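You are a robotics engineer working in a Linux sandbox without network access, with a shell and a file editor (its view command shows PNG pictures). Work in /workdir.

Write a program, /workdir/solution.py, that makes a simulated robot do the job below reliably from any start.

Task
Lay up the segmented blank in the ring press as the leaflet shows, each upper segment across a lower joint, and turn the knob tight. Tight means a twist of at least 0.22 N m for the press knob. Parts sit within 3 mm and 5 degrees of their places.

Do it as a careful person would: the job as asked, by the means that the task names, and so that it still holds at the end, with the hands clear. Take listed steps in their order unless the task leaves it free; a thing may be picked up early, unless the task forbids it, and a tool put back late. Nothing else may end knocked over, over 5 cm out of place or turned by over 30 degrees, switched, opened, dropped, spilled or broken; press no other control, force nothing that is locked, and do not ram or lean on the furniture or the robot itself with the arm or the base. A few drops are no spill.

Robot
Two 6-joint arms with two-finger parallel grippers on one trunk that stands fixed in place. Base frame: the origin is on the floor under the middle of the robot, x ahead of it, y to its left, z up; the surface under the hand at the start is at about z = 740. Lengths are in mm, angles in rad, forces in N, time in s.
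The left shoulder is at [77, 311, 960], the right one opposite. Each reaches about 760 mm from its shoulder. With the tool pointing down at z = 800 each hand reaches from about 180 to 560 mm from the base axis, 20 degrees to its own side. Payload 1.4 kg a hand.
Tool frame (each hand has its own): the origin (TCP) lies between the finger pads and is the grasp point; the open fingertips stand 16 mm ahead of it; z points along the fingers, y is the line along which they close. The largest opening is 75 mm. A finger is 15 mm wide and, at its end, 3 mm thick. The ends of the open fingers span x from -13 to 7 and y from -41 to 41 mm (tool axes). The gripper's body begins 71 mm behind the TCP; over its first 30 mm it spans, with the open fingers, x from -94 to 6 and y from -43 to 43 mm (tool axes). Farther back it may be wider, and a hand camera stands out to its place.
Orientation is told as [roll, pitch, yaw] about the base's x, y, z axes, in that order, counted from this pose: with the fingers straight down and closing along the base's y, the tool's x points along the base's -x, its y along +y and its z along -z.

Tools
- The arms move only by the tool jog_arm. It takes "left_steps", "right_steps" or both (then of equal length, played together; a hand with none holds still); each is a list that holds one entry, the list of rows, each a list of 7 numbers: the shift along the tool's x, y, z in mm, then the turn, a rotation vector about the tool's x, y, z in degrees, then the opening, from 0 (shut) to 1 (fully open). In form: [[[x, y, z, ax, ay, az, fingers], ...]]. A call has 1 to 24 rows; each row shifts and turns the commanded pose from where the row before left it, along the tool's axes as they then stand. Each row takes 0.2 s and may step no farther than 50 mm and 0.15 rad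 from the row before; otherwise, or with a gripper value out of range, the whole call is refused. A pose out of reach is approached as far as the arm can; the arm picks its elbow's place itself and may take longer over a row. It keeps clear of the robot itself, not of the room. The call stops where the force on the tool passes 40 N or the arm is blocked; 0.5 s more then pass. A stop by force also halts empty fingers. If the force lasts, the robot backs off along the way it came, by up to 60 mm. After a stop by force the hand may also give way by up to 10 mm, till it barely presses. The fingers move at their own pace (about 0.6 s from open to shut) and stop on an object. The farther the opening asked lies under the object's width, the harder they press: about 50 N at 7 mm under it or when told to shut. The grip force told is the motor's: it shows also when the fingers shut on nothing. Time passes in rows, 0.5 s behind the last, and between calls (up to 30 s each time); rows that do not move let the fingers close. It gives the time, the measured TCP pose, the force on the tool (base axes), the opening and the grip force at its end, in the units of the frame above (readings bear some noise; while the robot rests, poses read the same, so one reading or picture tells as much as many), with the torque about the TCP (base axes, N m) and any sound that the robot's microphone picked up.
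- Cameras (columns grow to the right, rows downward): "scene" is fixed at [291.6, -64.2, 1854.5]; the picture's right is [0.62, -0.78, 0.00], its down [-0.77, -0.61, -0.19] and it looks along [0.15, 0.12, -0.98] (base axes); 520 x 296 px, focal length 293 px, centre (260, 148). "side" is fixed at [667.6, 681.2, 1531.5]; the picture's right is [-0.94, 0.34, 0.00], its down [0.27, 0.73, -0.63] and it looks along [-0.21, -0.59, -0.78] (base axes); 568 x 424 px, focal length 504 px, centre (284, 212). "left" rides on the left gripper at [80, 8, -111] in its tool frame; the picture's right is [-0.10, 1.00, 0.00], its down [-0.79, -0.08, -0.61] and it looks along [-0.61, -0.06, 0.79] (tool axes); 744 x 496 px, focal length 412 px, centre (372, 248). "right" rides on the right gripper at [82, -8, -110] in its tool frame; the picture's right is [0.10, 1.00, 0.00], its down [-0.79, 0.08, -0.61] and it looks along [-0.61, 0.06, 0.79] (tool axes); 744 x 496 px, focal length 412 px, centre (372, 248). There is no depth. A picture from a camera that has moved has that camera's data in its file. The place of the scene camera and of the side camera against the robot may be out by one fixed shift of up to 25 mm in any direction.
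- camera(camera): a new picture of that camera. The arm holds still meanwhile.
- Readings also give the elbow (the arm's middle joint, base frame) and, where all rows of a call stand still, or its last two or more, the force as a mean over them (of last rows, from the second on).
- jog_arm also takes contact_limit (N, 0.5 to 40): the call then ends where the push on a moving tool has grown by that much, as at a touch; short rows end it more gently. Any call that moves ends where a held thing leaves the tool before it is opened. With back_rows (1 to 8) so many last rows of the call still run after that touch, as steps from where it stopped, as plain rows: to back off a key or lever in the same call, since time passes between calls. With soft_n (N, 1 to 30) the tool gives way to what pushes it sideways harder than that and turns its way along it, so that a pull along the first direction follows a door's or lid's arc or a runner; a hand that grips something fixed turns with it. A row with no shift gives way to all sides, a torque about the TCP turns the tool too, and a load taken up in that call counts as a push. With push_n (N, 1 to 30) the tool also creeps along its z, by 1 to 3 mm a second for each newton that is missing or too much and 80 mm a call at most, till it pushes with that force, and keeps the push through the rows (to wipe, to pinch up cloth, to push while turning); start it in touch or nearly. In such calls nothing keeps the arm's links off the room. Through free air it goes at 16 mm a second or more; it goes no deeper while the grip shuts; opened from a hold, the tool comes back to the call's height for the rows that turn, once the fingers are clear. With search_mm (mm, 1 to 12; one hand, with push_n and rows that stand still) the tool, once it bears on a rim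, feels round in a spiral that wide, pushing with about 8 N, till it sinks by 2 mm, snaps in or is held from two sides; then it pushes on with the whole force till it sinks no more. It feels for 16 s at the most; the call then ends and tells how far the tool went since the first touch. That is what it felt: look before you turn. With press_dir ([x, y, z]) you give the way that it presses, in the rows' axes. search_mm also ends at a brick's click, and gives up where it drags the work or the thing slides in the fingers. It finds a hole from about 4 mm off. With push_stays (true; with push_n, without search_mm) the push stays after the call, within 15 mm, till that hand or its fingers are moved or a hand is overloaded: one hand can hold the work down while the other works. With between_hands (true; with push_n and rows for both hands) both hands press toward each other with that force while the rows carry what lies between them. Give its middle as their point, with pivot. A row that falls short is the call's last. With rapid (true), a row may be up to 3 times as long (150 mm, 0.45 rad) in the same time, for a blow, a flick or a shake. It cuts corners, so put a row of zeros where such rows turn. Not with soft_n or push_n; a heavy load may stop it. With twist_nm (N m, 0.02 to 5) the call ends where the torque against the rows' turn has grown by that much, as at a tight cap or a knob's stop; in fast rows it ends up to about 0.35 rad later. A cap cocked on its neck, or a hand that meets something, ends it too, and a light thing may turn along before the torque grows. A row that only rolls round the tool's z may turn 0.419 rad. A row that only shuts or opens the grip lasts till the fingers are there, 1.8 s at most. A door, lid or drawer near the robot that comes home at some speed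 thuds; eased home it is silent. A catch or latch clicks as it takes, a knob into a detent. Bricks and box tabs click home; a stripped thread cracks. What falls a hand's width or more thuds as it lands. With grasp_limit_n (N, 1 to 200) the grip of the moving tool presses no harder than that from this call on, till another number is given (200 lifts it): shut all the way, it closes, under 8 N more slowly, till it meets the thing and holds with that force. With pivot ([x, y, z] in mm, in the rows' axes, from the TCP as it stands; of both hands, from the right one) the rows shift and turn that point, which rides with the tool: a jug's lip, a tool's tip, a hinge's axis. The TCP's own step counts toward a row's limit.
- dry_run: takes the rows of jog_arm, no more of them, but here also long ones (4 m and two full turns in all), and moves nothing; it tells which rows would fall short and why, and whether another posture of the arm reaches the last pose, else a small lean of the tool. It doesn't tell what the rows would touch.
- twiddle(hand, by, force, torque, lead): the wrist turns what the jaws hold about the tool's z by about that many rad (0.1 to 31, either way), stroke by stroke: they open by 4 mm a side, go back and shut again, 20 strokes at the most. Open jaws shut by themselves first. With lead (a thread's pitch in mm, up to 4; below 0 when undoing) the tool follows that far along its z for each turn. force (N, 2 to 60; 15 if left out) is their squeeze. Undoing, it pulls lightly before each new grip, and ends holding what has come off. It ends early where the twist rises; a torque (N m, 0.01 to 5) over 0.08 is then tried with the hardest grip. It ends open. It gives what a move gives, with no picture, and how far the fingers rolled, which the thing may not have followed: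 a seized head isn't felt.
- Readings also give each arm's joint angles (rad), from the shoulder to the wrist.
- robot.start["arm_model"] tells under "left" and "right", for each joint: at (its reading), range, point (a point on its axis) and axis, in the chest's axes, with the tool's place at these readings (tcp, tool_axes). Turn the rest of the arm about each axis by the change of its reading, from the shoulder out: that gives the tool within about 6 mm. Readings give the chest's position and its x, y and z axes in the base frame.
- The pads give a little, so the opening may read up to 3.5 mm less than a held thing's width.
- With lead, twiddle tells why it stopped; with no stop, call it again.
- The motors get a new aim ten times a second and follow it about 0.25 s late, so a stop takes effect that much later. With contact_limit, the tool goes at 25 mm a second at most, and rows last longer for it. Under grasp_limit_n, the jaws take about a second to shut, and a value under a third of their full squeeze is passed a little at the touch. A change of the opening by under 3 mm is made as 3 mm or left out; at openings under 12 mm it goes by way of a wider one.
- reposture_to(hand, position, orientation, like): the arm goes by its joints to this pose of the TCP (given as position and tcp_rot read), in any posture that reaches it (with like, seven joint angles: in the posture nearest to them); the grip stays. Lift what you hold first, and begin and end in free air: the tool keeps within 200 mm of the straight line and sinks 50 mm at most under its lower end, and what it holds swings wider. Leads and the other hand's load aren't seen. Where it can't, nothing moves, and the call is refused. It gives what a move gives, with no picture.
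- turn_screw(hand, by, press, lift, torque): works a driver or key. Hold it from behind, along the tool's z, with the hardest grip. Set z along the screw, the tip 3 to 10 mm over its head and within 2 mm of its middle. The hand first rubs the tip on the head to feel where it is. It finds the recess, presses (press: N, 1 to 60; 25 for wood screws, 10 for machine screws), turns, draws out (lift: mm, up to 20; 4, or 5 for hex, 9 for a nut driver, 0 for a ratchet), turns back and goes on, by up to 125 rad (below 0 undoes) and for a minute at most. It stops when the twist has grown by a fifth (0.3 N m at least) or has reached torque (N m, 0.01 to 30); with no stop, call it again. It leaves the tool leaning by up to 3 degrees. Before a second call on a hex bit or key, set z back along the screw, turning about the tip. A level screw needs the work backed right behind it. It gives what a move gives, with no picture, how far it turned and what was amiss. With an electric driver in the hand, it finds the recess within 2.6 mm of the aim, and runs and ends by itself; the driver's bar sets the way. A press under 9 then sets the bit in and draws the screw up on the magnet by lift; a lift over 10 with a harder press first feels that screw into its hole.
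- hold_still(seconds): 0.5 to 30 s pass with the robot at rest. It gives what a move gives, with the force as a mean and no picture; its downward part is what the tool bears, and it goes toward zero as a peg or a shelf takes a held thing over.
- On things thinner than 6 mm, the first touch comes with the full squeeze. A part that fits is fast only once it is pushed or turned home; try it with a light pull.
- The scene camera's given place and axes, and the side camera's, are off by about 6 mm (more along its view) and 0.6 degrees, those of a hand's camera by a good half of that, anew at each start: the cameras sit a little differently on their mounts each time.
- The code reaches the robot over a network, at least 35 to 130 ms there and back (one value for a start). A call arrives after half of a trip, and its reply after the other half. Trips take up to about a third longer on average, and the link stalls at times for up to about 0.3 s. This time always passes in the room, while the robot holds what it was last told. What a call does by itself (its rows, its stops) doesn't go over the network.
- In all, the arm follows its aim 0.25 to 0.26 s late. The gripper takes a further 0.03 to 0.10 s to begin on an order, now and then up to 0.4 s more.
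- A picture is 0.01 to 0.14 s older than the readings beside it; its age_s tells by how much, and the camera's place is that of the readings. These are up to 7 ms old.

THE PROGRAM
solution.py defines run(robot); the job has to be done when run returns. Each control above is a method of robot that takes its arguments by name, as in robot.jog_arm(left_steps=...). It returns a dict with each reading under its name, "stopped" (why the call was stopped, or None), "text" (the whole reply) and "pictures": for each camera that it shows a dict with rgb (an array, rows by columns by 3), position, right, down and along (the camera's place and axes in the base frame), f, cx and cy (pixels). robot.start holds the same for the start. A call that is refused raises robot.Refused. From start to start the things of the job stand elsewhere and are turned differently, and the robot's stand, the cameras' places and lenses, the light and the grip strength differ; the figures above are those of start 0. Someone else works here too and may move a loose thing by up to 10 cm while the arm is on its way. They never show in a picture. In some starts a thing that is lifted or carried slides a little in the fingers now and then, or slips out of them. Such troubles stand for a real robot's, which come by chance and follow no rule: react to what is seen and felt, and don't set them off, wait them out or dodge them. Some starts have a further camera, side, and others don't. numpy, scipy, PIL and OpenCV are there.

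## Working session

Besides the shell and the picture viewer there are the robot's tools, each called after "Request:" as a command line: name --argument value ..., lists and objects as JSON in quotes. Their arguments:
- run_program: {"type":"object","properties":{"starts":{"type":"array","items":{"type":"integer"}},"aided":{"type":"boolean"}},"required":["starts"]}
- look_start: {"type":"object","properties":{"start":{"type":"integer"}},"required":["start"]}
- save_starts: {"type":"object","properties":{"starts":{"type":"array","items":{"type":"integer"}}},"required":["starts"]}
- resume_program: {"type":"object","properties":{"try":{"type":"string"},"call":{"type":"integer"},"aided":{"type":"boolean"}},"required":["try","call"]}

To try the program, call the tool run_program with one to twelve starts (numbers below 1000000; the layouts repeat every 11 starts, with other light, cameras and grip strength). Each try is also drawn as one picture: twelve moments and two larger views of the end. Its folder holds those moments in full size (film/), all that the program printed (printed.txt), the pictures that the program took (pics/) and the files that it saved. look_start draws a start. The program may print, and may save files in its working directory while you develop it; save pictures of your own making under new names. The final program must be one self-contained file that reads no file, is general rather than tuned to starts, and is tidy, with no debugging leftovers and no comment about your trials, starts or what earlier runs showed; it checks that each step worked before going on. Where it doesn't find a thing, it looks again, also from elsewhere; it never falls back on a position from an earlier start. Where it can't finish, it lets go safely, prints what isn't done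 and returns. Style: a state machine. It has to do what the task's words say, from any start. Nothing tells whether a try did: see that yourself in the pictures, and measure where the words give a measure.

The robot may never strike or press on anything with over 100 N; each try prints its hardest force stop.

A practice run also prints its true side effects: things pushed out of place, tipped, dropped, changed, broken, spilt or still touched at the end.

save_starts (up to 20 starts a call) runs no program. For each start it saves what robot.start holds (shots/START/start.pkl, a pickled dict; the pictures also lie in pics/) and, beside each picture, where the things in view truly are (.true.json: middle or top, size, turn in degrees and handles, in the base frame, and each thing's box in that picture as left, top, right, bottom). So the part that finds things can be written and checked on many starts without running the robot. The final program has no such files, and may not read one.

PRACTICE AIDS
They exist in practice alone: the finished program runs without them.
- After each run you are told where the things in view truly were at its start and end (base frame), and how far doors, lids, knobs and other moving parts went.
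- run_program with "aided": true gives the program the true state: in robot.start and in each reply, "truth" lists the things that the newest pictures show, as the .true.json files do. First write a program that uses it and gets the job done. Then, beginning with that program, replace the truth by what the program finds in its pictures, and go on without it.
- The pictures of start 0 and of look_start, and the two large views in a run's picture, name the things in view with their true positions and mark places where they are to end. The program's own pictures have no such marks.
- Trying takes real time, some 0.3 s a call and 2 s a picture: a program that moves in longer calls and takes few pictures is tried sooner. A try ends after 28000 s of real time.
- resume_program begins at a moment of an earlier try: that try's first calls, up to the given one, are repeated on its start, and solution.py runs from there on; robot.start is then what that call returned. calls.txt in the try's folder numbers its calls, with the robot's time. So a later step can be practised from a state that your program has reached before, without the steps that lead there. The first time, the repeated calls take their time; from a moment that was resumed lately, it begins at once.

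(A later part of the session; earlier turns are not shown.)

```bash
cd /workdir && sed -n 330,622p src/skills.py
```

```text
            arm.land(self.tool_for(arm, T)[2, 3])
            self.sight_over_press(arm)
            miss = difference(self.scene.press.T @ T, arm.held.T)
            LOG("landed", miss)
            if abs(miss[0]) < 1.0 + 0.4 * attempt and abs(miss[1]) < 3.0 and miss[2] < 2.4:
                return

    def draw_in(self, arm, T):
        """Closes the fingers lightly once more on the segment they have let go, which draws it in to the pose T."""
        scene = self.scene
        for left in range(4, -1, -1):
            goal = lifted(self.tool_for(arm, T), 1.5)
            weights = arm.weights((scene.press.T @ T)[:3, :3], (2.0, 0.5, 2.5, 2.5, 4.0, 1.1))
            LOG("draw in", (weights @ arm.twist(arm.T, goal)).round(1).tolist())
            if np.abs(weights @ arm.twist(arm.T, goal)).max() < 1.15 or not left:
                break
            arm.settle(goal, weights)
            self.refit(scene.look(arm), scene.press, 6)
        arm.grip(WIDE - 1.0)
        LOG("width", arm.width)
        arm.grip(WIDE + SPARE - 2)

    def between_neighbours(self, seat):
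        """How far along the ring and outwards from an upper seat a segment has some play between its neighbours."""
        scene = self.scene
        neighbours = [t.body for t in scene.laid if seat.adjoins(t.seat)]

        def merit(place):
            play = scene.gap(SEGMENT, scene.press.T @ seat.near(*place), neighbours)
            return min(play, 0.8) - 0.1 * math.hypot(place[0], place[1] - 0.6) ** 2

        return max(itertools.product(np.arange(-3, 4) * 0.3, np.arange(2, 6) * 0.3), key=merit)

    def fit_laid(self, view, thing):
        """The best fit of a segment in or on its seat, and whether it lies flat there."""
        seat, press, others = thing.seat, self.scene.press.T, self.scene.bodies(thing)
        places = [press @ seat.near(along, 0.5 * seat.layer) for along in (0, -2, 2)]
        spread = (2, 2, 0.3, 0.3, 0.3, 3) if seat.layer else (1, 0.6, 0.3, 0.3, 0.3, 1)
        flat = search(view, SEGMENT, places, 4 + 3 * seat.layer, spread, others, places[0][:3, :3])
        leans = ((1.5, 3, 14, 0), (-1.5, 3, -14, 0), (0, 2.5, 0, -6), (0, 2.5, 0, 6), (2, 5.6, 0, 0))
        if seat.layer:
            leans = ((-5, 0, 0, 0), (6, 0, 0, 0), (2, 6, 0, 14), (2, 6, 0, -14))
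        fits = [search(view, SEGMENT, [press @ seat.near(0, *lean)], 7, (3, 3, 3, 6, 6, 3), others) for lean in leans]
        fit = max(fits, key=lambda fit: fit.quality)
        LOG("fits", flat.quality, difference(press @ seat.T, flat.T), fit.quality, difference(press @ seat.T, fit.T))
        fit = flat if flat.quality > fit.quality - 0.06 else fit
        LOG("laid", view, thing, fit)
        offset = difference(press @ seat.T, fit.T)
        return fit, offset, fit.quality > 0.33 and offset[2] < 3.6 and norm(offset[3:5]) < 7.5 * DEG

    def lay_segment(self, arm, seat):
        """Lays the held segment in its seat; it comes down outside its neighbours and goes in from there."""
        scene, thing = self.scene, arm.held
        up = 5.5 if seat.layer else 9.0
        aside = 6.5 if any(seat.adjoins(t.seat) for t in scene.laid) else 0.0
        self.travel(arm, self.tool_for(arm, seat.near(out=aside, up=LIFT + 3)))
        self.sight_over_press(arm, 12)
        if not Room(scene, arm).space(self.tool_for(arm, seat.near(up=up)), arm.width + SPARE - 4):
            raise Trouble(f"the {thing.kind.name} is held in a way that leaves the hand no room")
        for attempt in range(2):
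            above = self.tool_for(arm, seat.near(out=aside, up=LIFT))
            if attempt or norm((above - arm.T)[:3, 3]) > 12:
                arm.line(above)
            if aside:
                arm.settle(above, arm.weights((scene.press.T @ seat.T)[:3, :3], (1.5, 3, 6, 3, 3, 2)))
            goal = self.tool_for(arm, seat.near(out=aside, up=up + 2))
            arm.line(goal, 8)
            if (arm.T - goal)[2, 3] < 7.5:
                break
        else:
            raise Trouble(f"something is in the way of the {thing.kind.name}")
        if seat.layer:
            along, out = self.between_neighbours(seat)
            self.touch_down(arm, seat.near(along, 5.0 if aside else out))
            miss = difference(scene.press.T @ seat.near(along, out), thing.T)
            self.let_go(arm)
            if abs(miss[1]) > 0.8 or abs(miss[5]) > 1.6 * DEG:
                self.draw_in(arm, seat.near(along, out))
        else:
            self.hold_at(arm, seat.near(up=up), (0.8, 0.65, 2.0, 2.5, 1.5, 1.3), self.sight_over_press)
            LOG("rel", difference(scene.press.T @ seat.T, thing.T))
            self.let_go(arm)
        thing.seat, thing.T = seat, scene.press.T @ seat.T
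        view = scene.look(arm)
        self.refit(view, scene.press, 6)
        fit, offset, flat = self.fit_laid(view, thing)
        LOG("LAID", thing.kind.name[:3], SEATS.index(seat), offset, flat)
        thing.T = fit.T
        if not flat or norm(offset[:2]) > 3.0:
            thing.seat, thing.failures = None, thing.failures + 1
        self.withdraw(arm)

    def inspect(self, layer):
        """Looks at a layer with both cameras and frees the seats whose segments do not sit; tells whether all do."""
        scene = self.scene
        sightings = {thing: [] for thing in scene.laid if thing.seat.layer == layer}
        for arm in sorted(self.arms, key=lambda arm: arm not in self.busy):
            view = self.look_at(arm, scene.press.p + 30 * UP, 245, steepest=20, opening=Arm.OPEN)
            if view is not None and self.sees_press(view, 12):
                for thing, seen in sightings.items():
                    seen.append(self.fit_laid(view, thing))
        for thing, seen in sightings.items():
            if not seen:
                raise Trouble("the press is not to be seen")
            weights = np.array([(fit.quality * fit.seen + 0.01) ** 3 for fit, _, _ in seen])
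            offsets, flats = (np.array([sighting[i] for sighting in seen]) for i in (1, 2))
            offset = np.average(offsets, 0, weights * np.where(flats, 1.0, 0.3))
            LOG("insp", SEATS.index(thing.seat), *[x for s in seen for x in (s[0].quality, s[0].seen, s[1])])
            thing.T = nudged(scene.press.T @ thing.seat.T, offset)
            allowed = min(2.1 + 0.2 * thing.failures, 2.5) if layer and len(sightings) < 8 else 2.5
            if weights @ flats < 0.25 * weights.sum() or norm(offset[:2]) > allowed or abs(offset[5]) > 3.5 * DEG:
                LOG("UNSEATED", SEATS.index(thing.seat), offset)
                thing.seat, thing.failures = None, thing.failures + 1
        return all(thing.seat for thing in sightings)

    def sight_from_aside(self, arm):
        """Places the press against the held thing as the other arm's camera sees the two."""
        scene, thing = self.scene, arm.held
        view = scene.look(scene.other(arm))
        thing.T = expected = arm.T @ arm.in_hand
        guesses = [shift(unit(thing.p - view.eye) * depth) @ expected for depth in (0, -6, 6, -12, 12)]
        fit = search(view, thing.shape, guesses, int(16 * view.scale_at(thing.p)), (12, 12, 8, 4, 4, 0.1), keep=5)
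        LOG("held", view, thing, fit)
        if fit.quality < 0.5:
            raise Trouble(f"the {thing.kind.name} is not to be seen over the rod")
        thing.T = fit.T
        scene.move_press(fit.T @ inv(expected) @ scene.press.T)
        self.refit(view, scene.press, 16)
        scene.move_press(expected @ inv(fit.T) @ scene.press.T)
        thing.T = expected

    def watch(self, arm):
        """Has the other arm look at the rod from its side."""
        watcher = self.scene.other(arm)
        for view in ((290, 0, 45), (320, 0, 40), (290, 20 * watcher.side, 45), (370, 0, 45)):
            if self.look_at(watcher, self.scene.press.p + 60 * UP, *view, alone=False) is not None:
                return
        raise Trouble(f"the {watcher.name} camera gets no view of the rod")

    def lay_plate(self, arm, seat, turn):
        """Threads the held plate on the rod and lowers it on the ring."""
        scene, thing = self.scene, arm.held

        def at(up):
            return turned(seat.near(up=up), turn)

        def height():
            return difference(scene.press.T @ seat.T, thing.T)[2]

        self.travel(arm, self.tool_for(arm, at(seat.travel + 22)))
        self.sight_held(arm, scene.look(arm))
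        self.watch(arm)
        self.sight_from_aside(arm)
        for _ in range(7):
            arm.line(self.tool_for(arm, at(seat.travel + 5)), 6)
            self.hold_at(arm, at(seat.travel + 3), (0.6, 0.6, 1.6, 1.2, 1.2, 20), self.sight_from_aside)
            arm.line(self.tool_for(arm, at(seat.travel - 12)), 4)
            self.sight_from_aside(arm)
            LOG("PLATE", difference(scene.press.T @ at(seat.travel), thing.T))
            if height() < seat.travel - 3.5:
                break
        else:
            raise Trouble("the plate does not go on the rod")
        for over in (0, 3, 7, 12):
            before = height()
            arm.line(self.tool_for(arm, at(-over)), 5)
            self.sight_from_aside(arm)
            LOG("PLATE", difference(scene.press.T @ at(0), thing.T))
            if height() < 1.5 or before - 1.0 < height() < 4.0:
                break
        self.let_go(arm)
        thing.seat, thing.T = seat, scene.press.T @ at(0)
        self.withdraw(arm)
        view = scene.look(scene.other(arm))
        self.refit(view, scene.press, 16)
        self.refit(view, thing, 6)
        LOG("LAID plate", difference(scene.press.T @ at(0), thing.T))
        if height() > 3.5 or tilt_of(thing.T) > 4 * DEG:
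            thing.seat = None
            raise Trouble("the plate does not lie flat on the ring")
        thing.T = pose(about(2, yaw_of(thing.T)), thing.p)

    def sight_over_plate(self, arm, reach=6):
        """Finds the plate's hub, and with it the rod, and the knob if it is held, with the hand's own camera."""
        scene = self.scene
        view, plate = scene.look(arm), scene.the(TOP_PLATE)
        if arm.held is not None:
            self.sight_held(arm, view)
        guesses = [shift(unit(plate.p - view.eye) * depth) @ plate.T for depth in reach * np.array([0, -0.5, 0.5, -1, 1])]
        others = scene.bodies(plate, *(t for t in scene.laid if t.shape is SEGMENT))
        fit = search(view, PLATE, guesses, int(reach * view.scale_at(plate.p)), (reach, reach, 4, 1, 1, 0.1), others, keep=5)
        LOG("plate", view, plate, fit)
        if fit.quality < 0.45:
            raise Trouble("the plate is not where it was")
        scene.move_press(shift(apply(fit.T, PLATE_TOP * UP) - apply(plate.T, PLATE_TOP * UP)) @ scene.press.T)
        return view

    def turn_knob(self, arm, degrees, drift, step):
        """Turns the gripped knob clockwise about the rod, aiming to drift meanwhile; tells whether the twist rose."""
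        knob, before = self.scene.the(STAR_KNOB), arm.T
        shares = np.linspace(0, 1, int(degrees / 8) + 2)[1:]
        shifts = np.outer(shares, drift - degrees * PITCH / 360 * UP)
        poses = pose(about(2, -shares * degrees * DEG), knob.p + shifts) @ shift(-knob.p) @ before
        try:
            arm.trace(poses, step, twist_nm=self.TWIST)
        except Stopped as stop:
            LOG("TWIST", stop, arm.moment * 100)
            if "torque" not in str(stop):
                raise
            return True
        finally:
            knob.T = rigid(arm.T @ inv(before) @ knob.T)
        return False

    def start_knob(self, arm, seat, start, length):
        """Sets the held knob on the rod's end and gives it a first turn, which a light pull has to prove."""
        scene, knob = self.scene, arm.held

        def at(up):
            return turned(seat.near(up=seat.travel + up), start)

        def height():
            self.sight_over_plate(arm)
            LOG("KNOB", difference(scene.press.T @ at(0), knob.T))
            return difference(scene.press.T @ at(0), knob.T)[2]

        self.travel(arm, self.tool_for(arm, at(22)))
        self.sight_over_plate(arm, 12)
        for _ in range(5):
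            arm.line(self.tool_for(arm, at(9)), 6)
            self.hold_at(arm, at(4), (0.7, 0.7, 1.8, 1.5, 1.5, 8), self.sight_over_plate)
            arm.line(self.tool_for(arm, at(-5)), 3)
            height()
            self.turn_knob(arm, min(length, 60), -4 * UP, 25)
            low, T = height(), arm.T
            arm.line(lifted(T, 6), 3)
            if height() < min(low + 1.5, 2.0):
                arm.line(T, 3)
                self.let_go(arm)
                knob.seat = seat
                return self.withdraw(arm)
            arm.line(lifted(arm.T, 6))
        raise Trouble("the knob does not take the thread")

    def sight_knob(self, arm):
        """Finds the knob on the rod; returns its offset from its seat on the hub."""
        scene, knob = self.scene, self.scene.the(STAR_KNOB)
        view = self.sight_over_plate(arm, 10)
        place = scene.press.T @ knob.seat.T
        level = pose(about(2, yaw_of(knob.T)), (*place[:2, 3], knob.p[2]))
        fit = search(view, KNOB, list(turned(level, (0, -15, 15, 30))), 8, (1.5, 1.5, 3, 1, 1, 15), scene.bodies(knob), keep=4)
        LOG("knob", view, knob, fit)
        if fit.quality < 0.4:
            raise Trouble("the knob is not on the rod")
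        knob.T = pose(about(2, yaw_of(fit.T)), fit.T[:3, 3])
        return difference(place, knob.T)

    def tighten(self, arm, G, start, length):
        """Turns the knob stroke by stroke; tells whether it is down on the hub and has twice stopped the hand."""
        scene, knob = self.scene, self.scene.the(STAR_KNOB)
        LOG("STROKES", arm.name, round(tilt_of(G) / DEG), start, length)

        def tool(turn, up=0.0):
            return pose(about(2, yaw_of(scene.press.T) + turn * DEG), knob.p + up * UP) @ G

        self.travel(arm, tool(start, 25), KNOB_OPENING)
        self.sight_knob(arm)
        arm.line(tool(start))
        home, bias, stops = knob.p, -2.0 * UP, 0
        for _ in range(self.MOST_STROKES):
            offset = self.sight_knob(arm)
            turn = start - (start + 12 - offset[5] / DEG) % 60 + 12
            if abs(turn - start) > 14:
                arm.line(tool(turn))
            arm.settle(tool(turn), arm.weights(WORLD, (2, 2, 2.2, 4, 4, 5)), 2)
            arm.grip(0.0)
            if not 32 < arm.width < 43:
                raise Trouble("the fingers missed the knob")
            before, degrees = knob.T, 30.0 if stops else max(turn - start + length, 20.0)
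            homeward = np.clip(0.5 * (home - knob.p), -4, 4) * (1, 1, 0)
            stopped = self.turn_knob(arm, degrees, (bias + homeward) * degrees / length, 9 if stops else 36)
            done, moved = -wrap(yaw_of(knob.T) - yaw_of(before)) / DEG, (knob.T - before)[:3, 3]
            LOG("STROKE", offset, round(turn - start), arm.width, round(done), moved, bias, scene.press.p[:2], arm.moment * 100)
            scene.move_press(shift(moved * (1, 1, 0)) @ scene.press.T)
            knob.T = pose(about(2, yaw_of(knob.T)), before[:3, 3] + moved * (1, 1, 0) - done * PITCH / 360 * UP)
            if done > 0.7 * length:
                bias = np.clip(bias + 0.6 * np.r_[(homeward - moved)[:2], -max(moved[2], 0.0)], -9, 9)
            arm.grip(KNOB_OPENING)
            stops = stops + 1 if stopped and done < 15 else int(stopped)
            if stops >= 2 and offset[2] < 3.0:
                return True
            arm.trace([tool(t) for t in np.linspace(turn - done, start, 12)[1:]], 48)
        return False
```

```bash
cd /workdir && cat src/shapes.py src/grasp.py tmp/harness.py tmp/e13.py
```

```text
# --------------------------------------------------------------------------- the things of the job

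TABLE_Z, MAT_Z = 740.0, 749.0
MAT_HALF = np.array([152.0, 398.0])
FLOOR, BED, RIM, ROD_TOP = 11.0, 11.7, 17.0, 94.0
RING_RADIUS, THICK, WIDE, LONG = 52.0, 22.0, 28.0, 54.25
PLATE_TOP, PITCH = 31.0, 1.25
MITRE = 22.5 * DEG


def octagon(apothem, z):
    return circle(apothem / math.cos(MITRE), 8, z, MITRE)


def press_shape():
    """Origin under the rod; x points at the middle of a side."""
    outer, trough, island = octagon(88.0, RIM), octagon(66.75, RIM), octagon(37.25, RIM)
    solids = [prism(outer, 0, FLOOR), prism(island, FLOOR - 1, RIM), prism(circle(4.0, 10, 0), FLOOR, ROD_TOP)]
    solids += [prism(np.r_[a, b], FLOOR - 1, RIM) for a, b in zip(loop(outer), loop(trough))]
    edges = [loop(outer), loop(trough), loop(island), loop(at_height(outer, 0)), loop(at_height(trough, FLOOR)),
             loop(at_height(island, FLOOR)), np.stack([outer, at_height(outer, 0)], 1), loop(circle(3.3, 8, ROD_TOP))]
    return Shape(solids, edges, [(0, 0, 4.0, RIM + 2, ROD_TOP - 7)])


def segment_shape(bevels, bevel=0.8):
    """Origin in the middle; x runs along the ring and y outwards. Only close views show both edges of the bevels."""
    def face(inset, z):
        y = np.array([1, 1, -1, -1]) * (WIDE / 2 - inset)
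        half = LONG / 2 - inset / math.cos(MITRE) + (y - WIDE / 2) * math.tan(MITRE)
        return np.c_[half * [1, -1, -1, 1], y, np.full(4, z)]

    sides = [face(0, THICK / 2 - bevel), face(0, bevel - THICK / 2)]
    flats = [face(bevel if bevels else 3.0, z) for z in (THICK / 2, -THICK / 2)]
    return Shape([Solid(np.concatenate(sides + flats))], [*map(loop, sides + flats * bevels), np.stack(sides, 1)])


def plate_shape(radius=66.0, thick=9.0, hub=18.0, top=PLATE_TOP, bevel=1.0):
    """Origin in the middle of the underside."""
    disc = [circle(radius, 48, bevel), circle(radius, 48, thick - bevel), circle(radius - bevel, 48, thick)]
    boss = [circle(hub, 32, thick), circle(hub, 32, top - bevel), circle(hub - bevel, 32, top)]
    solids = [Solid(np.concatenate([at_height(disc[2], 0), *disc])[::2]), Solid(np.concatenate(boss)[::2])]
    return Shape(solids, [*map(loop, disc[:2] + boss + [circle(5.3, 16, top)])],
                 [(0, 0, hub, thick + 1, top - 2), (0, 0, radius, 1.5, thick - 1.5)])


def knob_shape(mean=19.1, wave=2.0, low=8.9, top=21.7, boss=8.3, bevel=0.4):
    """Origin under the brass boss; x points at a lobe."""
    def star(inset, z):
        rim = circle(1.0, 60, 0)
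        return at_height(rim * (mean - inset + wave * np.cos(np.arange(60) * math.pi / 5))[:, None], z)

    body = star(0.5, 0)
    bars = [prism(body[(np.r_[-3:4, 27:34] + 10 * k) % 60], low + 0.4, top - 0.4) for k in range(3)]
    lobes = [(x, y, 4.5, low + 1.5, top - 1.5) for x, y, _ in circle(mean + wave - 4.5, 6, 0)]
    return Shape(bars + [prism(circle(mean - wave - 0.5, 12, 0), low + 0.4, top - 0.4), prism(circle(boss, 16, 0), 0, low + 1)],
                 [loop(star(bevel, top - bevel)), loop(star(bevel, low + bevel)), loop(circle(boss, 16, 0))],
                 lobes + [(0, 0, boss, 0.5, low - 0.5)])


PRESS, PLATE, KNOB = press_shape(), plate_shape(), knob_shape()
SEGMENT, HELD_SEGMENT = segment_shape(False), segment_shape(True)
FULL_PRESS = PRESS.solids + [prism(octagon(68.0, 0), FLOOR, BED + 2 * THICK)]


# --------------------------------------------------------------------------- the hand, in its tool frame

def finger(side, sections):
    """A piece of a shut finger through sections (z, x of its back, thickness)."""
    return Solid([(x, side * y, z) for z, back, thick in sections for x in (back, 6.5) for y in (0, thick)])


FINGERS = {side: [finger(side, ((16, -6.5, 3), (-11, -30, 7.3))),
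                  finger(side, ((-11, -30, 7.3), (-49, -66, 23), (-57, -88, 25), (-68, -88, 25)))] for side in (1, -1)}
PALM = [box((-94, 7), (-44, 44), (-105, -66)), box((-6, 7), (-40, 40), (-68, -56)),
        box((-80, -8), (-36, 36), (-215, -105))]
CAMERA = {side: [box((66, 101), (8 * side - 15, 8 * side + 15), (-136, -101)),
                 box((-8, 70), (8 * side - 5, 8 * side + 5), (-126, -114))] for side in (1, -1)}


def hand_bodies(T, width):
    """The parts of the hand that its camera sees."""
    return [(PALM[:2], T, 1.5)] + [(FINGERS[s], T @ shift((0, s * width / 2, 0)), 1.0) for s in (1, -1)]


def whole_hand(side, T, width):
    return hand_bodies(T, width) + [(PALM[2:] + CAMERA[side], T, 1.5)]


def finger_outline(width):
    """The edges of the open fingers that stand out against the room."""
    marks = np.array([(5.71, 0.27, 17.76), (-6.98, -0.47, 14.82), (-48.45, 1.98, -31.71),
                      (6.55, 2.66, 15.92), (6.59, 7.37, -10.69), (6.86, 22.89, -48.5)]) + [0, width / 2, 0]
    ends = marks[[(0, 1), (1, 2), (3, 4), (4, 5), (0, 3)], :]
    ends = ends + (ends[:, ::-1] - ends) * 0.08
    return Shape([], [ends, ends * [1, -1, 1]])


# --------------------------------------------------------------------------- ways to hold things

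SPARE, TIPPING_SPARE, KNOB_OPENING = 16.0, 8.0, 64.0
TILTS = (-30, -20, -10, 0, 10, 20, 27, 33, 39, 45)


class Grasps:
    """Tool poses in a thing's frame, each with the thing's width between the fingers and a merit.

    A hold is (centre, height of the fingertips, heading, width, merit); the tool may be tilted in each.
    """

    def __init__(self, holds):
        entries = [(self.tool_at(centre, tips, heading, tilt), width, merit - abs(tilt - 15) / 150)
                   for centre, tips, heading, width, merit in holds for tilt in TILTS]
        self.T, self.width, self.merit = (np.array(column) for column in zip(*entries))
        self.opening = self.width + SPARE

    @staticmethod
    def tool_at(centre, tips, heading, tilt):
        T = tool_pose((0, 0, 0), heading, tilt)
        pad, corners = apply(T, (0, 0, 9)), apply(T, [(-6.5, 0, 16), (6.5, 0, 16)])
        return shift((centre[0] - pad[0], centre[1] - pad[1], tips - corners[:, 2].min())) @ T


SEGMENT_GRASPS = Grasps([((0, 0), -3, heading, WIDE, 1.0) for heading in (0, 180)] +
                        [((-3.95 * end, 4.43), -3, heading * end, 50.0, 0.7) for end in (1, -1) for heading in (67.5, -112.5)])
EDGEWISE_GRASPS = Grasps([((0, 0), tips, heading, THICK, 0.8 + tips / 20) for tips in (1, 4) for heading in (0, 180)])
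PLATE_GRASPS = Grasps([((0, 0), 13, heading, 36.6, 1.0) for heading in range(0, 360, 15)])
KNOB_GRASPS = Grasps([((0, 0), 5, heading, 37.0, 1.0) for heading in range(0, 360, 60)] +
                     [((0, 0), 7, heading, 41.5, 0.5) for heading in range(30, 360, 60)])
ROD_GRASPS = Grasps([((0, 0), tips, heading, 8.0, 1 - tips / 200) for tips in (24, 42, 64) for heading in range(0, 360, 20)])


# ---- dev harness
import pickle, os, time
np.set_printoptions(precision=1, suppress=True, linewidth=200)
class Rec:
    def __init__(s, robot): s.r = robot; s.start = robot.start; s.Refused = robot.Refused; s.n = 0; s.t = robot.start['time']; s.truth = None; s.reply = robot.start
    def __getattr__(s, name):
        def call(**kw):
            s.n += 1; r = getattr(s.r, name)(**kw); s.t = r.get('time', s.t); s.truth = r.get('truth', s.truth)
            if name != 'camera': s.reply = r
            return r
        return call
SEATS = [None] + sum(LEAFLET, [])
REC = None; VERB = 1; OUT = None; NPIC = [0]
def LOG(tag, *a):
    if len(a) == 3 and isinstance(a[0], View):
        view, thing, fit = a
        if getattr(view, 'im', None) is None: view.im = np.ascontiguousarray(cv2.resize(view.smooth[:, :, ::-1].astype(np.uint8), None, fx=1.5, fy=1.5)); view.k = REC.n
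        o = Outline(view, thing.shape, fit.T, [] if tag == 'held' else REC.W.scene.bodies(thing), 5.0)
        for p in (o.seen_at(fit.T)[0] if len(o) else []): cv2.circle(view.im, tuple(int(((x + .5) * 1.5 - .5) * 16) for x in p), 12, (0, 255, 0) if tag != 'press' else (255, 0, 255), -1, cv2.LINE_AA, 4)
        cv2.imwrite(f'v{view.k:04d}.jpg', view.im[::-1, ::-1])
        d = difference(thing.T, fit.T); d[3:] /= DEG
        txt = f'{tag} q{fit.quality:.2f} s{fit.seen:.2f} d{d}'
    else:
        txt = tag + ' ' + ' '.join(str(np.r_[x[:3], x[3:] / DEG]) if isinstance(x, np.ndarray) and x.shape == (6,) else '%.2f' % x if isinstance(x, float) else str(x) for x in a)
    line = f'[{REC.n} {REC.t:.0f}s] {txt}'
    open('log.txt', 'a').write(line + '\n')
    if tag in PRINTED: print(line)
def save(W, J=None):
    S = W.scene
    arms = [{k: v for k, v in a.__dict__.items() if k not in ('robot', 'kin', 'told', 'held')} | dict(held=S.things.index(a.held) if a.held else None) for a in S.arms]
    extra = {k: v for k, v in S.__dict__.items() if isinstance(v, (np.ndarray, float, int))}
    pickle.dump(dict(arms=arms, press=S.press.T, extra=extra, things=[(t.kind.name, t.T, t.trust, SEATS.index(t.seat)) for t in S.things], job=J and dict(inspected=[k.name for k in J.inspected], searches=J.searches, spot=J.spot, pf=S.press.failures, f=[t.failures for t in S.things]), busy=[S.arms.index(a) for a in W.busy], n=REC.n, start=REC.first), open(f'state{REC.n}.pkl', 'wb'))
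    LOG('saved', REC.n)
def begin(robot, resume=None):
    global REC
    REC = Rec(robot); REC.first = {k: v for k, v in robot.start.items()}
    if resume:
        D = pickle.load(open(resume, 'rb')); REC.start = REC.first = D['start']; REC.n = D['n']
    REC.W = W = Worker(REC); S = W.scene
    if resume:
        kinds = {k.name: k for k in PARTS}; S.press = Thing(RING_PRESS, D['press']); S.__dict__.update(D['extra'])
        for k, T, trust, st in D['things']: S.things.append(Thing(kinds[k], T, trust)); S.things[-1].seat = SEATS[st]
        for a, d in zip(S.arms, D['arms']):
            a.__dict__.update(d); a.set_errors(a.errors); a.held = None if d['held'] is None else S.things[d['held']]
        W.busy = [S.arms[i] for i in D['busy']]; W.saved = D.get('job')
    return W
LIMIT = [2500, 12]
def STOP(J):
    if REC.t > LIMIT[0] or open('log.txt').read().count('TROUBLE') > LIMIT[1]: print('dev limit'); return True
    return False
PRINTED = ('TROUBLE', 'REFUSED', 'LOST')
def PROBE(*a): pass
def job_of(W):
    J = Job(W); d = getattr(W, 'saved', None)
    if d:
        J.inspected = {k for k in PARTS if k.name in d['inspected']}; J.searches = d['searches']; J.spot = d['spot']; W.scene.press.failures = d['pf']
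        for t, f in zip(W.scene.things, d['f']): t.failures = f
    return J
RESUME = None
def run(robot):
    W = begin(robot, RESUME); J = job_of(W)
    if RESUME: return J.run(J.choose)
    for a in W.scene.arms: a.mount = find_mount(a, robot.start['pictures'][a.name]).T
    J.run(J.calibrate)
_tap = Arm.tap
def tap_logged(a, steps, learn=True):
    q, T = a.q, a.T; _tap(a, steps, learn)
    open('taps.txt', 'a').write(' '.join('%.3f' % x for x in [REC.n, a.side, learn, a.held is not None, *(q / DEG), *(steps / DEG), *((a.q - q) / DEG), *(a.T - T)[:3, 3]]) + '\n')
Arm.tap = tap_logged
def PROBE(J, arm, G, start):
    if not os.getcwd().endswith(('start23', 'start24', 'start27')): return
    W, S = J.worker, J.scene; knob = S.the(STAR_KNOB)
    def tool(turn, up=0.0): return pose(about(2, yaw_of(S.press.T) + turn * DEG), knob.p + up * UP) @ G
    for grip, bear in ((0, 0), (1, 1), (1, 14)):
        arm.line(tool(start)); offset = W.sight_knob(arm); turn = start - (start + 12 - offset[5] / DEG) % 60 + 12
        arm.line(tool(turn)); arm.settle(tool(turn), arm.weights(WORLD, (2, 2, 2.2, 4, 4, 5)), 2)
        if grip: arm.grip(0.0)
        before = arm.T; prev = arm.q; rows = []
        for a in np.arange(1.5, 25, 1.5):
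            q = arm.kin.inverse(pose(about(2, -a * DEG), knob.p - bear * UP) @ shift(-knob.p) @ before)
            q1 = arm.kin.inverse(pose(about(2, -(a + 1.5) * DEG), knob.p - bear * UP) @ shift(-knob.p) @ before)
            arm.play([q + np.sign(q1 - q) * arm.LEAD])
            f = REC.reply.get(arm.name + '_wrist_force', [0, 0, 0])
            rows.append('%.1f:%d/%d' % (-arm.twist(before, arm.T)[5] / DEG, arm.moment[2] * 100, f[2]))
            if 'crack' in REC.reply['text'] or 'click' in REC.reply['text']: LOG('SOUND', a, REC.reply['text'][-150:])
        LOG('PROBE', grip, bear, offset, *rows)
        arm.grip(KNOB_OPENING)
    LOG('PROBE end', W.sight_knob(arm))
```

```bash
cd /workdir && cat src/scene.py
```

```text
# --------------------------------------------------------------------------- what stands where

class Kind:
    """A sort of thing: shape, grasps, colour, number, the radii of its patch in a picture, and the ways it lies."""

    def __init__(self, name, shape, grasps, material, number, radii, yaws, sides=()):
        self.name, self.shape, self.grasps = name, shape, grasps
        self.material, self.number, self.radii = material, number, radii
        self.upright = about(2, np.array(yaws) * DEG)
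        self.rests = np.concatenate([self.upright] + [about(2, np.array(turns) * DEG) @ R for R, turns in sides])


SEGMENT_SIDES = [(about(0, -90 * DEG), range(0, 180, 15)), (about(0, 90 * DEG), range(0, 180, 15)),
                 (about(1, 90 * DEG) @ about(2, MITRE), range(0, 360, 20))]
SEGMENT_ASKEW = np.concatenate([about(2, np.arange(0, 360, 20) * DEG) @ about(1, math.acos(1 - k / 50)) @ about(2, 2.4 * k)
                                for k in range(51)])
WALNUT = Kind("walnut segment", SEGMENT, SEGMENT_GRASPS, "walnut", 8, (7.5, 30), range(0, 360, 15), SEGMENT_SIDES)
MAPLE = Kind("maple segment", SEGMENT, SEGMENT_GRASPS, "pale", 4, (6.5, 26), range(0, 360, 15), SEGMENT_SIDES)
PADAUK = Kind("padauk segment", SEGMENT, SEGMENT_GRASPS, "padauk", 4, (6.5, 30), range(0, 360, 15), SEGMENT_SIDES)
TOP_PLATE = Kind("plate", PLATE, PLATE_GRASPS, "pale", 1, (18, 75), [0])
STAR_KNOB = Kind("knob", KNOB, KNOB_GRASPS, "black", 1, (7, 26), range(0, 60, 15),
                 [(about(0, 27 * DEG), range(0, 360, 30))])
RING_PRESS = Kind("press", PRESS, ROD_GRASPS, "pale", 1, (24, 100), (0, 22))
PARTS = [TOP_PLATE, PADAUK, WALNUT, MAPLE, STAR_KNOB]


class Seat:
    """The place of a part in the press's frame, and how far it is under the rod's end; layers count from the trough up."""

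    def __init__(self, kind, layer, degrees=0.0):
        self.kind, self.layer = kind, layer
        if kind.shape is SEGMENT:
            self.T = pose(about(2, degrees * DEG)) @ pose(about(2, -90 * DEG), (RING_RADIUS, 0, BED + THICK * (layer + 0.5)))
        else:
            self.T = shift((BED + 2 * THICK + PLATE_TOP * (layer - 2)) * UP)
        self.travel = ROD_TOP - self.T[2, 3]

    def near(self, along=0.0, out=0.0, up=0.0, tip=0.0, end=0.0):
        """A pose beside the seat, with the outer edge raised by tip and the right end lowered by end (degrees)."""
        return self.T @ pose(about(0, tip * DEG) @ about(1, end * DEG), (along, out, up))

    def adjoins(self, other):
        return other is not self and other.layer == self.layer and norm(other.T[:3, 3] - self.T[:3, 3]) < 45


# The leaflet's steps; angles count anticlockwise from the side of the press that is farthest from the robot.
LEAFLET = [[Seat(WALNUT, 0, 0)], [Seat(WALNUT, 0, a) for a in (45, 90, 135)],
           [Seat(WALNUT, 0, a) for a in (180, 225, 270, 315)],
           [Seat(MAPLE, 1, 22.5 + a) for a in (0, 90, 180, 270)],
           [Seat(PADAUK, 1, 67.5 + a) for a in (0, 90, 180, 270)],
           [Seat(TOP_PLATE, 2)], [Seat(STAR_KNOB, 3)]]


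class Thing:
    """A thing with its pose, the trust in that pose, and its seat in the press once it is laid."""

    def __init__(self, kind, T, trust=0.0):
        self.kind, self.shape, self.T, self.trust = kind, kind.shape, T, trust
        self.seat = None
        self.failures = 0

    @property
    def p(self):
        return self.T[:3, 3]

    @property
    def body(self):
        return self.shape.solids, self.T, 0.5

    @property
    def upright(self):
        return self.T[2, 2] > 0.8

    @property
    def grasps(self):
        return EDGEWISE_GRASPS if self.shape is SEGMENT and not self.upright else self.kind.grasps

    @property
    def stance(self):
        """The frame of its grasps: a segment is taken by its faces if it lies on edge, and level if it leans in the press."""
        if self.grasps is EDGEWISE_GRASPS:
            across = self.T[:3, 2]
            along = unit(np.cross(across, UP))
            return pose(np.c_[along, across, np.cross(along, across)], self.p)
        if self.shape is SEGMENT and self.p[2] > MAT_Z + 18 and self.T[2, 2] > 0.93:
            return pose(about(2, yaw_of(self.T)), self.p)
        return self.T

    @property
    def in_stance(self):
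        """Its pose in that frame once the fingers have squared it up."""
        return inv(self.stance) @ self.T if self.grasps is EDGEWISE_GRASPS else np.eye(4)


class Scene:
    """The arms, the press with what is laid in it, the loose parts and the furniture around them."""

    def __init__(self, robot):
        self.arms = [Arm(robot, "left"), Arm(robot, "right")]
        self.press, self.things, self.first_sighting = None, [], None
        self.home = pose(WORLD, (570, 0, MAT_Z))
        self.given = self.home
        self.grid = np.mgrid[250:751:25, -550:551:25, 0:1].reshape(3, -1).T.astype(float)
        self.unseen = np.ones(len(self.grid))

    @property
    def spots(self):
        """Points all over the part of the table where things may lie."""
        return self.grid + (0, self.home[1, 3], MAT_Z + 10)

    @property
    def loose(self):
        held = [arm.held for arm in self.arms]
        return [t for t in self.things if t.seat is None and t not in held]

    @property
    def laid(self):
        return [t for t in self.things if t.seat is not None]

    @property
    def strays(self):
        """The things that lie on the press, but not in a seat."""
        return [t for t in self.loose if norm((t.p - self.press.p)[:2]) < 92]

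    def open_seats(self, seats):
        taken = [t.seat for t in self.things]
        return [seat for seat in seats if seat not in taken]

    def next_seats(self):
        """The seats that may be filled now; the lower ring grows from its ends, so that only its last gap is tight."""
        seats = next(filter(None, map(self.open_seats, LEAFLET)), [])
        return [s for s in seats if s.layer == 0 and any(s.adjoins(t.seat) for t in self.laid)] or seats

    def seats_for(self, stray, seats):
        """Of the seats, the one that is nearest to the stray, unless another stray is in its way."""
        places = np.array([apply(self.press.T, seat.T[:3, 3]) for seat in seats])
        nearest = norm(places - stray.p).argmin()
        return [] if any(norm(t.p - places[nearest]) < 34 for t in self.strays if t is not stray) else [seats[nearest]]

    def forget(self, things):
        self.things = [t for t in self.things if t not in things]

    def the(self, kind):
        return next(t for t in self.things if t.kind is kind)

    def other(self, arm):
        return self.arms[arm is self.arms[0]]

    def on_mat(self, pts, margin=0.0):
        return (np.abs(pts[..., :2] - self.home[:2, 3]) < MAT_HALF - margin).all(-1)

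    def ground(self, pts):
        return np.where(self.on_mat(pts), MAT_Z, TABLE_Z)

    def bodies(self, *left_out):
        return [t.body for t in [self.press] + self.things if t is not None and t not in left_out]

    def view(self, arm, picture):
        other = self.other(arm)
        return View(picture, arm.T @ arm.mount, hand_bodies(arm.T, arm.width) + whole_hand(other.side, other.T, other.width))

    def look(self, arm):
        return self.view(arm, arm.picture())

    def move_press(self, T):
        for thing in self.laid:
            thing.T = rigid(T @ inv(self.press.T) @ thing.T)
        self.press.T = rigid(T)

    def sight_press(self, view):
        """The best fit of the press, sought where it was and at the broad pale patches of the view."""
        others, best = self.bodies(self.press), Fit(self.home)
        for start in self.press_guesses(view):
            middle = start[:3, 3]
            ray, reach = unit(middle - view.eye), int(32 * view.scale_at(middle))
            turns = [rot(ray * roll * DEG) @ about(2, yaw * DEG) for roll in (0, -4, 4) for yaw in (0, -7, 7)]
            guesses = [pose(R @ start[:3, :3], middle + ray * depth) for R in turns for depth in (0, -14, 14)]
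            fit = search(view, PRESS, guesses, reach, (30, 30, 20, 4, 4, 8), others, keep=5)
            for _ in range(2):
                if 0.3 < fit.quality < 0.76:
                    guesses = [shift(ray * depth) @ fit.T for depth in (0, -4, 4, -9, 9)]
                    fit = search(view, PRESS, guesses, reach // 3, (30, 30, 20, 4, 4, 8), others, keep=5)
            best = max(best, fit, key=lambda fit: fit.quality)
            if best.quality > 0.7:
                break
        return best

    def press_guesses(self, view):
        if self.press is not None:
            yield from self.press.T @ pose(RING_PRESS.rests)
        colours = self.colours(view)
        for spot in colours.patches(RING_PRESS.material, colours.free, RING_PRESS.radii)[:3]:
            yield from pose(RING_PRESS.rests, (*spot[:2], MAT_Z))

    def colours(self, view):
        return Colours(view, self.on_mat, self.on_table)

    def on_table(self, pts):
        x, y = pts[..., 0] - self.home[0, 3], np.abs(pts[..., 1] - self.home[1, 3])
        return (x > -380) & (x < 192) & (y < 600)

    def may_lie(self, pts):
        """Whether the points are on the table and off the boards at its sides."""
        boards = (pts[..., 0] > self.home[0, 3] - 75) & (np.abs(pts[..., 1] - self.home[1, 3]) > 452)
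        return self.on_table(pts) & ~boards

    def in_sight(self, view, thing):
        """The share of a thing that the view should show."""
        return view.sees(apply(thing.T, thing.shape.corners), self.bodies(thing)).mean()

    def hover(self, shape, T):
        """How far above the mat or the table a shape is."""
        pts = apply(T, shape.dots)
        return (pts[..., 2] - self.ground(pts)).min(-1)

    def lying(self, kind, spot):
        """The poses in which the kind may lie at the spot, leaning ones too at the mat's edge."""
        turns, beyond = [kind.rests], np.abs(spot[:2] - self.home[:2, 3]) - MAT_HALF
        if abs(beyond.max()) < kind.shape.radius:
            outward = WORLD[beyond.argmax()] * np.sign(spot - self.home[:3, 3])
            turns += [rot(np.cross(UP, outward) * lean * DEG) @ kind.upright for lean in (12, 23)]
        T = pose(np.concatenate(turns), spot)
        return shift(-self.hover(kind.shape, T)[:, None] * UP) @ T

    def identify(self, colours, open_pixels, kind, spot, others):
        """The best fit of the kind to the patch of colour at the spot."""
        view, shape, best = colours.view, kind.shape, Fit(None)
        for T in colours.matches(kind.material, open_pixels, shape, self.lying(kind, spot))[:8]:
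            ray = T[:3, 3] - view.eye
            T = shift(-ray / ray[2] * self.hover(shape, T)) @ T
            fit = refine(view, shape, T, (9, 9, 1.2, 3, 3, 15), others, reaches=(9, 7, 5, 4, 3, 2.2, 1.6, 1.6))
            fit.quality *= min(1.0, fit.seen / 0.65) / (1 + (self.hover(shape, fit.T) / 12) ** 2)
            if fit.quality > best.quality:
                inside, around = colours.shares(kind.material, open_pixels, (shape.solids, fit.T, 0))
                fit.quality *= min(1.0, inside / 0.55) * min(1.0, 1.3 - around)
                best = max(best, fit, key=lambda fit: fit.quality)
        return best

    def detect_seated(self, colours):
        """The segments that lie in or near the seats that are next to be filled."""
        view, fixed, found = colours.view, self.bodies(*self.strays), []
        open_pixels = colours.free & ~view.mask([t.body for t in self.laid if t.seat.layer], 2)
        for seat in next(filter(None, map(self.open_seats, LEAFLET[:5])), []):
            guesses = [self.press.T @ turned(seat.near(up=up), turn) for up in (0, 4) for turn in (0, -10, 10)]
            if colours.shares(seat.kind.material, open_pixels, (SEGMENT.solids, guesses[0], 0))[0] > 0.5:
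                fit = search(view, SEGMENT, guesses, int(8 * view.scale_at(self.press.p)), (6, 6, 3, 8, 8, 10), fixed)
                if fit.quality * min(1.0, fit.seen / 0.55) > 0.55:
                    found.append(Thing(seat.kind, fit.T, fit.quality))
        return found

    def detect(self, colours):
        """The loose things that a view shows."""
        view, found = colours.view, self.detect_seated(colours)
        fixed = self.bodies(*self.loose)
        for kind in PARTS:
            bodies = fixed + [thing.body for thing in found]
            open_pixels = colours.free & ~view.mask(bodies, 4)
            for spot in colours.patches(kind.material, open_pixels, kind.radii)[:12]:
                if open_pixels[tuple(np.round(view.project(spot)).astype(int)[::-1])]:
                    fit = self.identify(colours, open_pixels, kind, spot, bodies)
                    if fit.quality > 0.48 and self.may_lie(fit.T[:3, 3]) and self.gap(kind.shape, fit.T, fixed) > -7:
                        found.append(Thing(kind, fit.T, fit.quality - norm(spot - view.eye) / 2500))
                        bodies = bodies + [found[-1].body]
                        open_pixels = open_pixels & ~view.mask(bodies[-1:], 4)
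        return found

    def detect_askew(self, colours, kind):
        """A segment of the kind that lies anyhow, on the press or against other things; or None."""
        view, known = colours.view, self.bodies()
        alike = view.mask([t.body for t in self.things if t.kind.material == kind.material], 3)
        coloured = colours.masks[kind.material] & ~alike
        if kind.material == RING_PRESS.material:
            coloured &= ~colours.plain(view.mask([self.press.body], 3) & ~view.mask(self.bodies(self.press)))
            open_pixels = colours.free & (coloured | ~view.mask(known, 3))
        else:
            open_pixels = colours.free & (coloured | ~view.mask(self.bodies(self.press), 3))
        best = Fit(None)
        for spot in colours.patches(kind.material, open_pixels, (4.5, 30))[:3]:
            ray = (spot - view.eye) / (spot - view.eye)[2]
            poses = colours.matches(kind.material, open_pixels, SEGMENT, pose(SEGMENT_ASKEW, spot + 14 * ray))[:70]
            guesses = [shift(rise * (T[:3, 3] - view.eye) / (T[2, 3] - view.eye[2])) @ T for T in poses for rise in (-12, 0, 14, 30)]
            guesses = [T for T in guesses if -7 < self.gap(SEGMENT, T, known) < 9]
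            if guesses:
                fit = search(view, SEGMENT, guesses, 7, (10, 10, 10, 12, 12, 12), known, keep=14)
                fit = max(fit, refine(view, SEGMENT, fit.T, (10, 10, 10, 12, 12, 12), known), key=lambda fit: fit.quality)
                inside = colours.shares(kind.material, open_pixels, (SEGMENT.solids, fit.T, 0))[0]
                fit.quality *= min(1.0, fit.seen / 0.55) * min(1.0, inside / 0.6)
                fit.quality /= 1 + (self.gap(SEGMENT, fit.T, known) / 14) ** 2
                best = max(best, fit, key=lambda fit: fit.quality)
        if best.quality < 0.5 or not self.may_lie(best.T[:3, 3]):
            return None
        return Thing(kind, best.T if best.T[2, 2] > 0 else best.T @ pose(about(1, math.pi)), best.quality - 0.15)

    def gap(self, shape, T, bodies):
        """How far a shape is from the ground or the nearest of the bodies; below zero if it reaches into one."""
        pts = apply(T, shape.dots)
        near = [(s, inv(B)) for solids, B, _ in bodies if norm(B[:3, 3] - T[:3, 3]) < 150 for s in solids]
        return min([self.hover(shape, T)] + [s.distance(apply(back, pts)).min() for s, back in near])

    def take_stock(self, view, thorough=False):
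        """Brings the loose things up to date with a view: better poses, new things and things that are gone."""
        colours = self.colours(view)
        around = self.spots[:, None] + circle(28, 4, 0)
        shown = view.sees(around.reshape(-1, 3), [self.press.body]).reshape(-1, 4).all(1)
        self.unseen *= np.where(shown, np.clip((norm(self.spots - view.eye) - 330) / 300, 0.1, 1.0), 1.0)
        for thing in self.loose:
            if norm(thing.p - view.eye) < 500 and self.in_sight(view, thing) > 0.7:
                if colours.shares(thing.kind.material, colours.free, thing.body)[0] < 0.25:
                    self.things.remove(thing)
        for new in self.detect(colours):
            old = [t for t in self.loose if norm(t.p - new.p) < (25 if t.kind is new.kind else 15)]
            if all(t.trust < new.trust for t in old):
                new.failures = max([t.failures for t in old], default=0)
                self.things = [t for t in self.things if t not in old] + [new]
        for kind in PARTS:
            while sum(t.kind is kind for t in self.things) > kind.number:
                self.things.remove(min((t for t in self.loose if t.kind is kind), key=lambda t: t.trust))
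        for kind in self.missing():
            if thorough and kind.shape is SEGMENT:
                self.things += filter(None, [self.detect_askew(colours, kind)])

    def least_seen(self, near):
        """The spot around which the most table has not been seen well, spots near the given one coming first."""
        spots = self.spots
        wanted = self.unseen * (norm(spots - self.press.p) > 90) * self.may_lie(spots)
        close = norm(spots[:, None] - spots) < 90
        best = (close @ wanted / (250 + norm(spots - near))).argmax()
        self.unseen[close[best]] *= 0.5
        return spots[best]

    def missing(self):
        return [kind for kind in PARTS if sum(t.kind is kind for t in self.things) < kind.number]


def find_mount(arm, picture):
    """The true place of the hand's camera, from the outline of the open fingers."""
    view = View(picture, arm.nominal_mount)
    guesses = [shift(arm.nominal_mount[:3, 2] * depth) for depth in (-8, -4, 0, 4, 8)]
    fit = search(view, finger_outline(arm.width), guesses, 24, (4, 4, 4, 0.3, 0.3, 0.3))
    return Fit(inv(fit.T) @ arm.nominal_mount, fit.quality)


def squared_up(T, yaw=0.0):
    """Of the eight poses in which the press looks the same, the one that is turned most nearly by the yaw."""
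    return T @ pose(about(2, wrap(yaw_of(T) - yaw, 2 * MITRE) + yaw - yaw_of(T)))


def calibrate(arms, sightings):
    """Sets the arms' errors so that all sightings (arm, joints, press in the camera's frame) agree.

    Returns the pose of the press and how far (mm) each sighting still is from it.
    """
    def press_at(x):
        return pose(about(2, x[22] * DEG), (x[20], x[21], MAT_Z))

    def residuals(x):
        for arm, scores in zip(arms, x[:20].reshape(2, 10)):
            arm.set_errors(arm.USUAL_ERRORS + scores * arm.ERROR_SPREAD)
        misses = [difference(press_at(x), arm.kin.forward(joints + arm.bend(joints)) @ arm.mount @ seen)
                  for arm, joints, seen in sightings]
        return np.r_[(np.array(misses) / [1.0, 1.0, 0.7, 0.22 * DEG, 0.22 * DEG, 0.35 * DEG]).ravel(), x[:20]]

    arm, joints, seen = sightings[0]
    first = arm.kin.forward(joints) @ arm.mount @ seen
    best = least_squares(residuals, np.r_[np.zeros(20), first[:2, 3], yaw_of(first) / DEG], loss="soft_l1", f_scale=2.0)
    return press_at(best.x), norm(residuals(best.x)[:-20].reshape(-1, 6)[:, :3])
```

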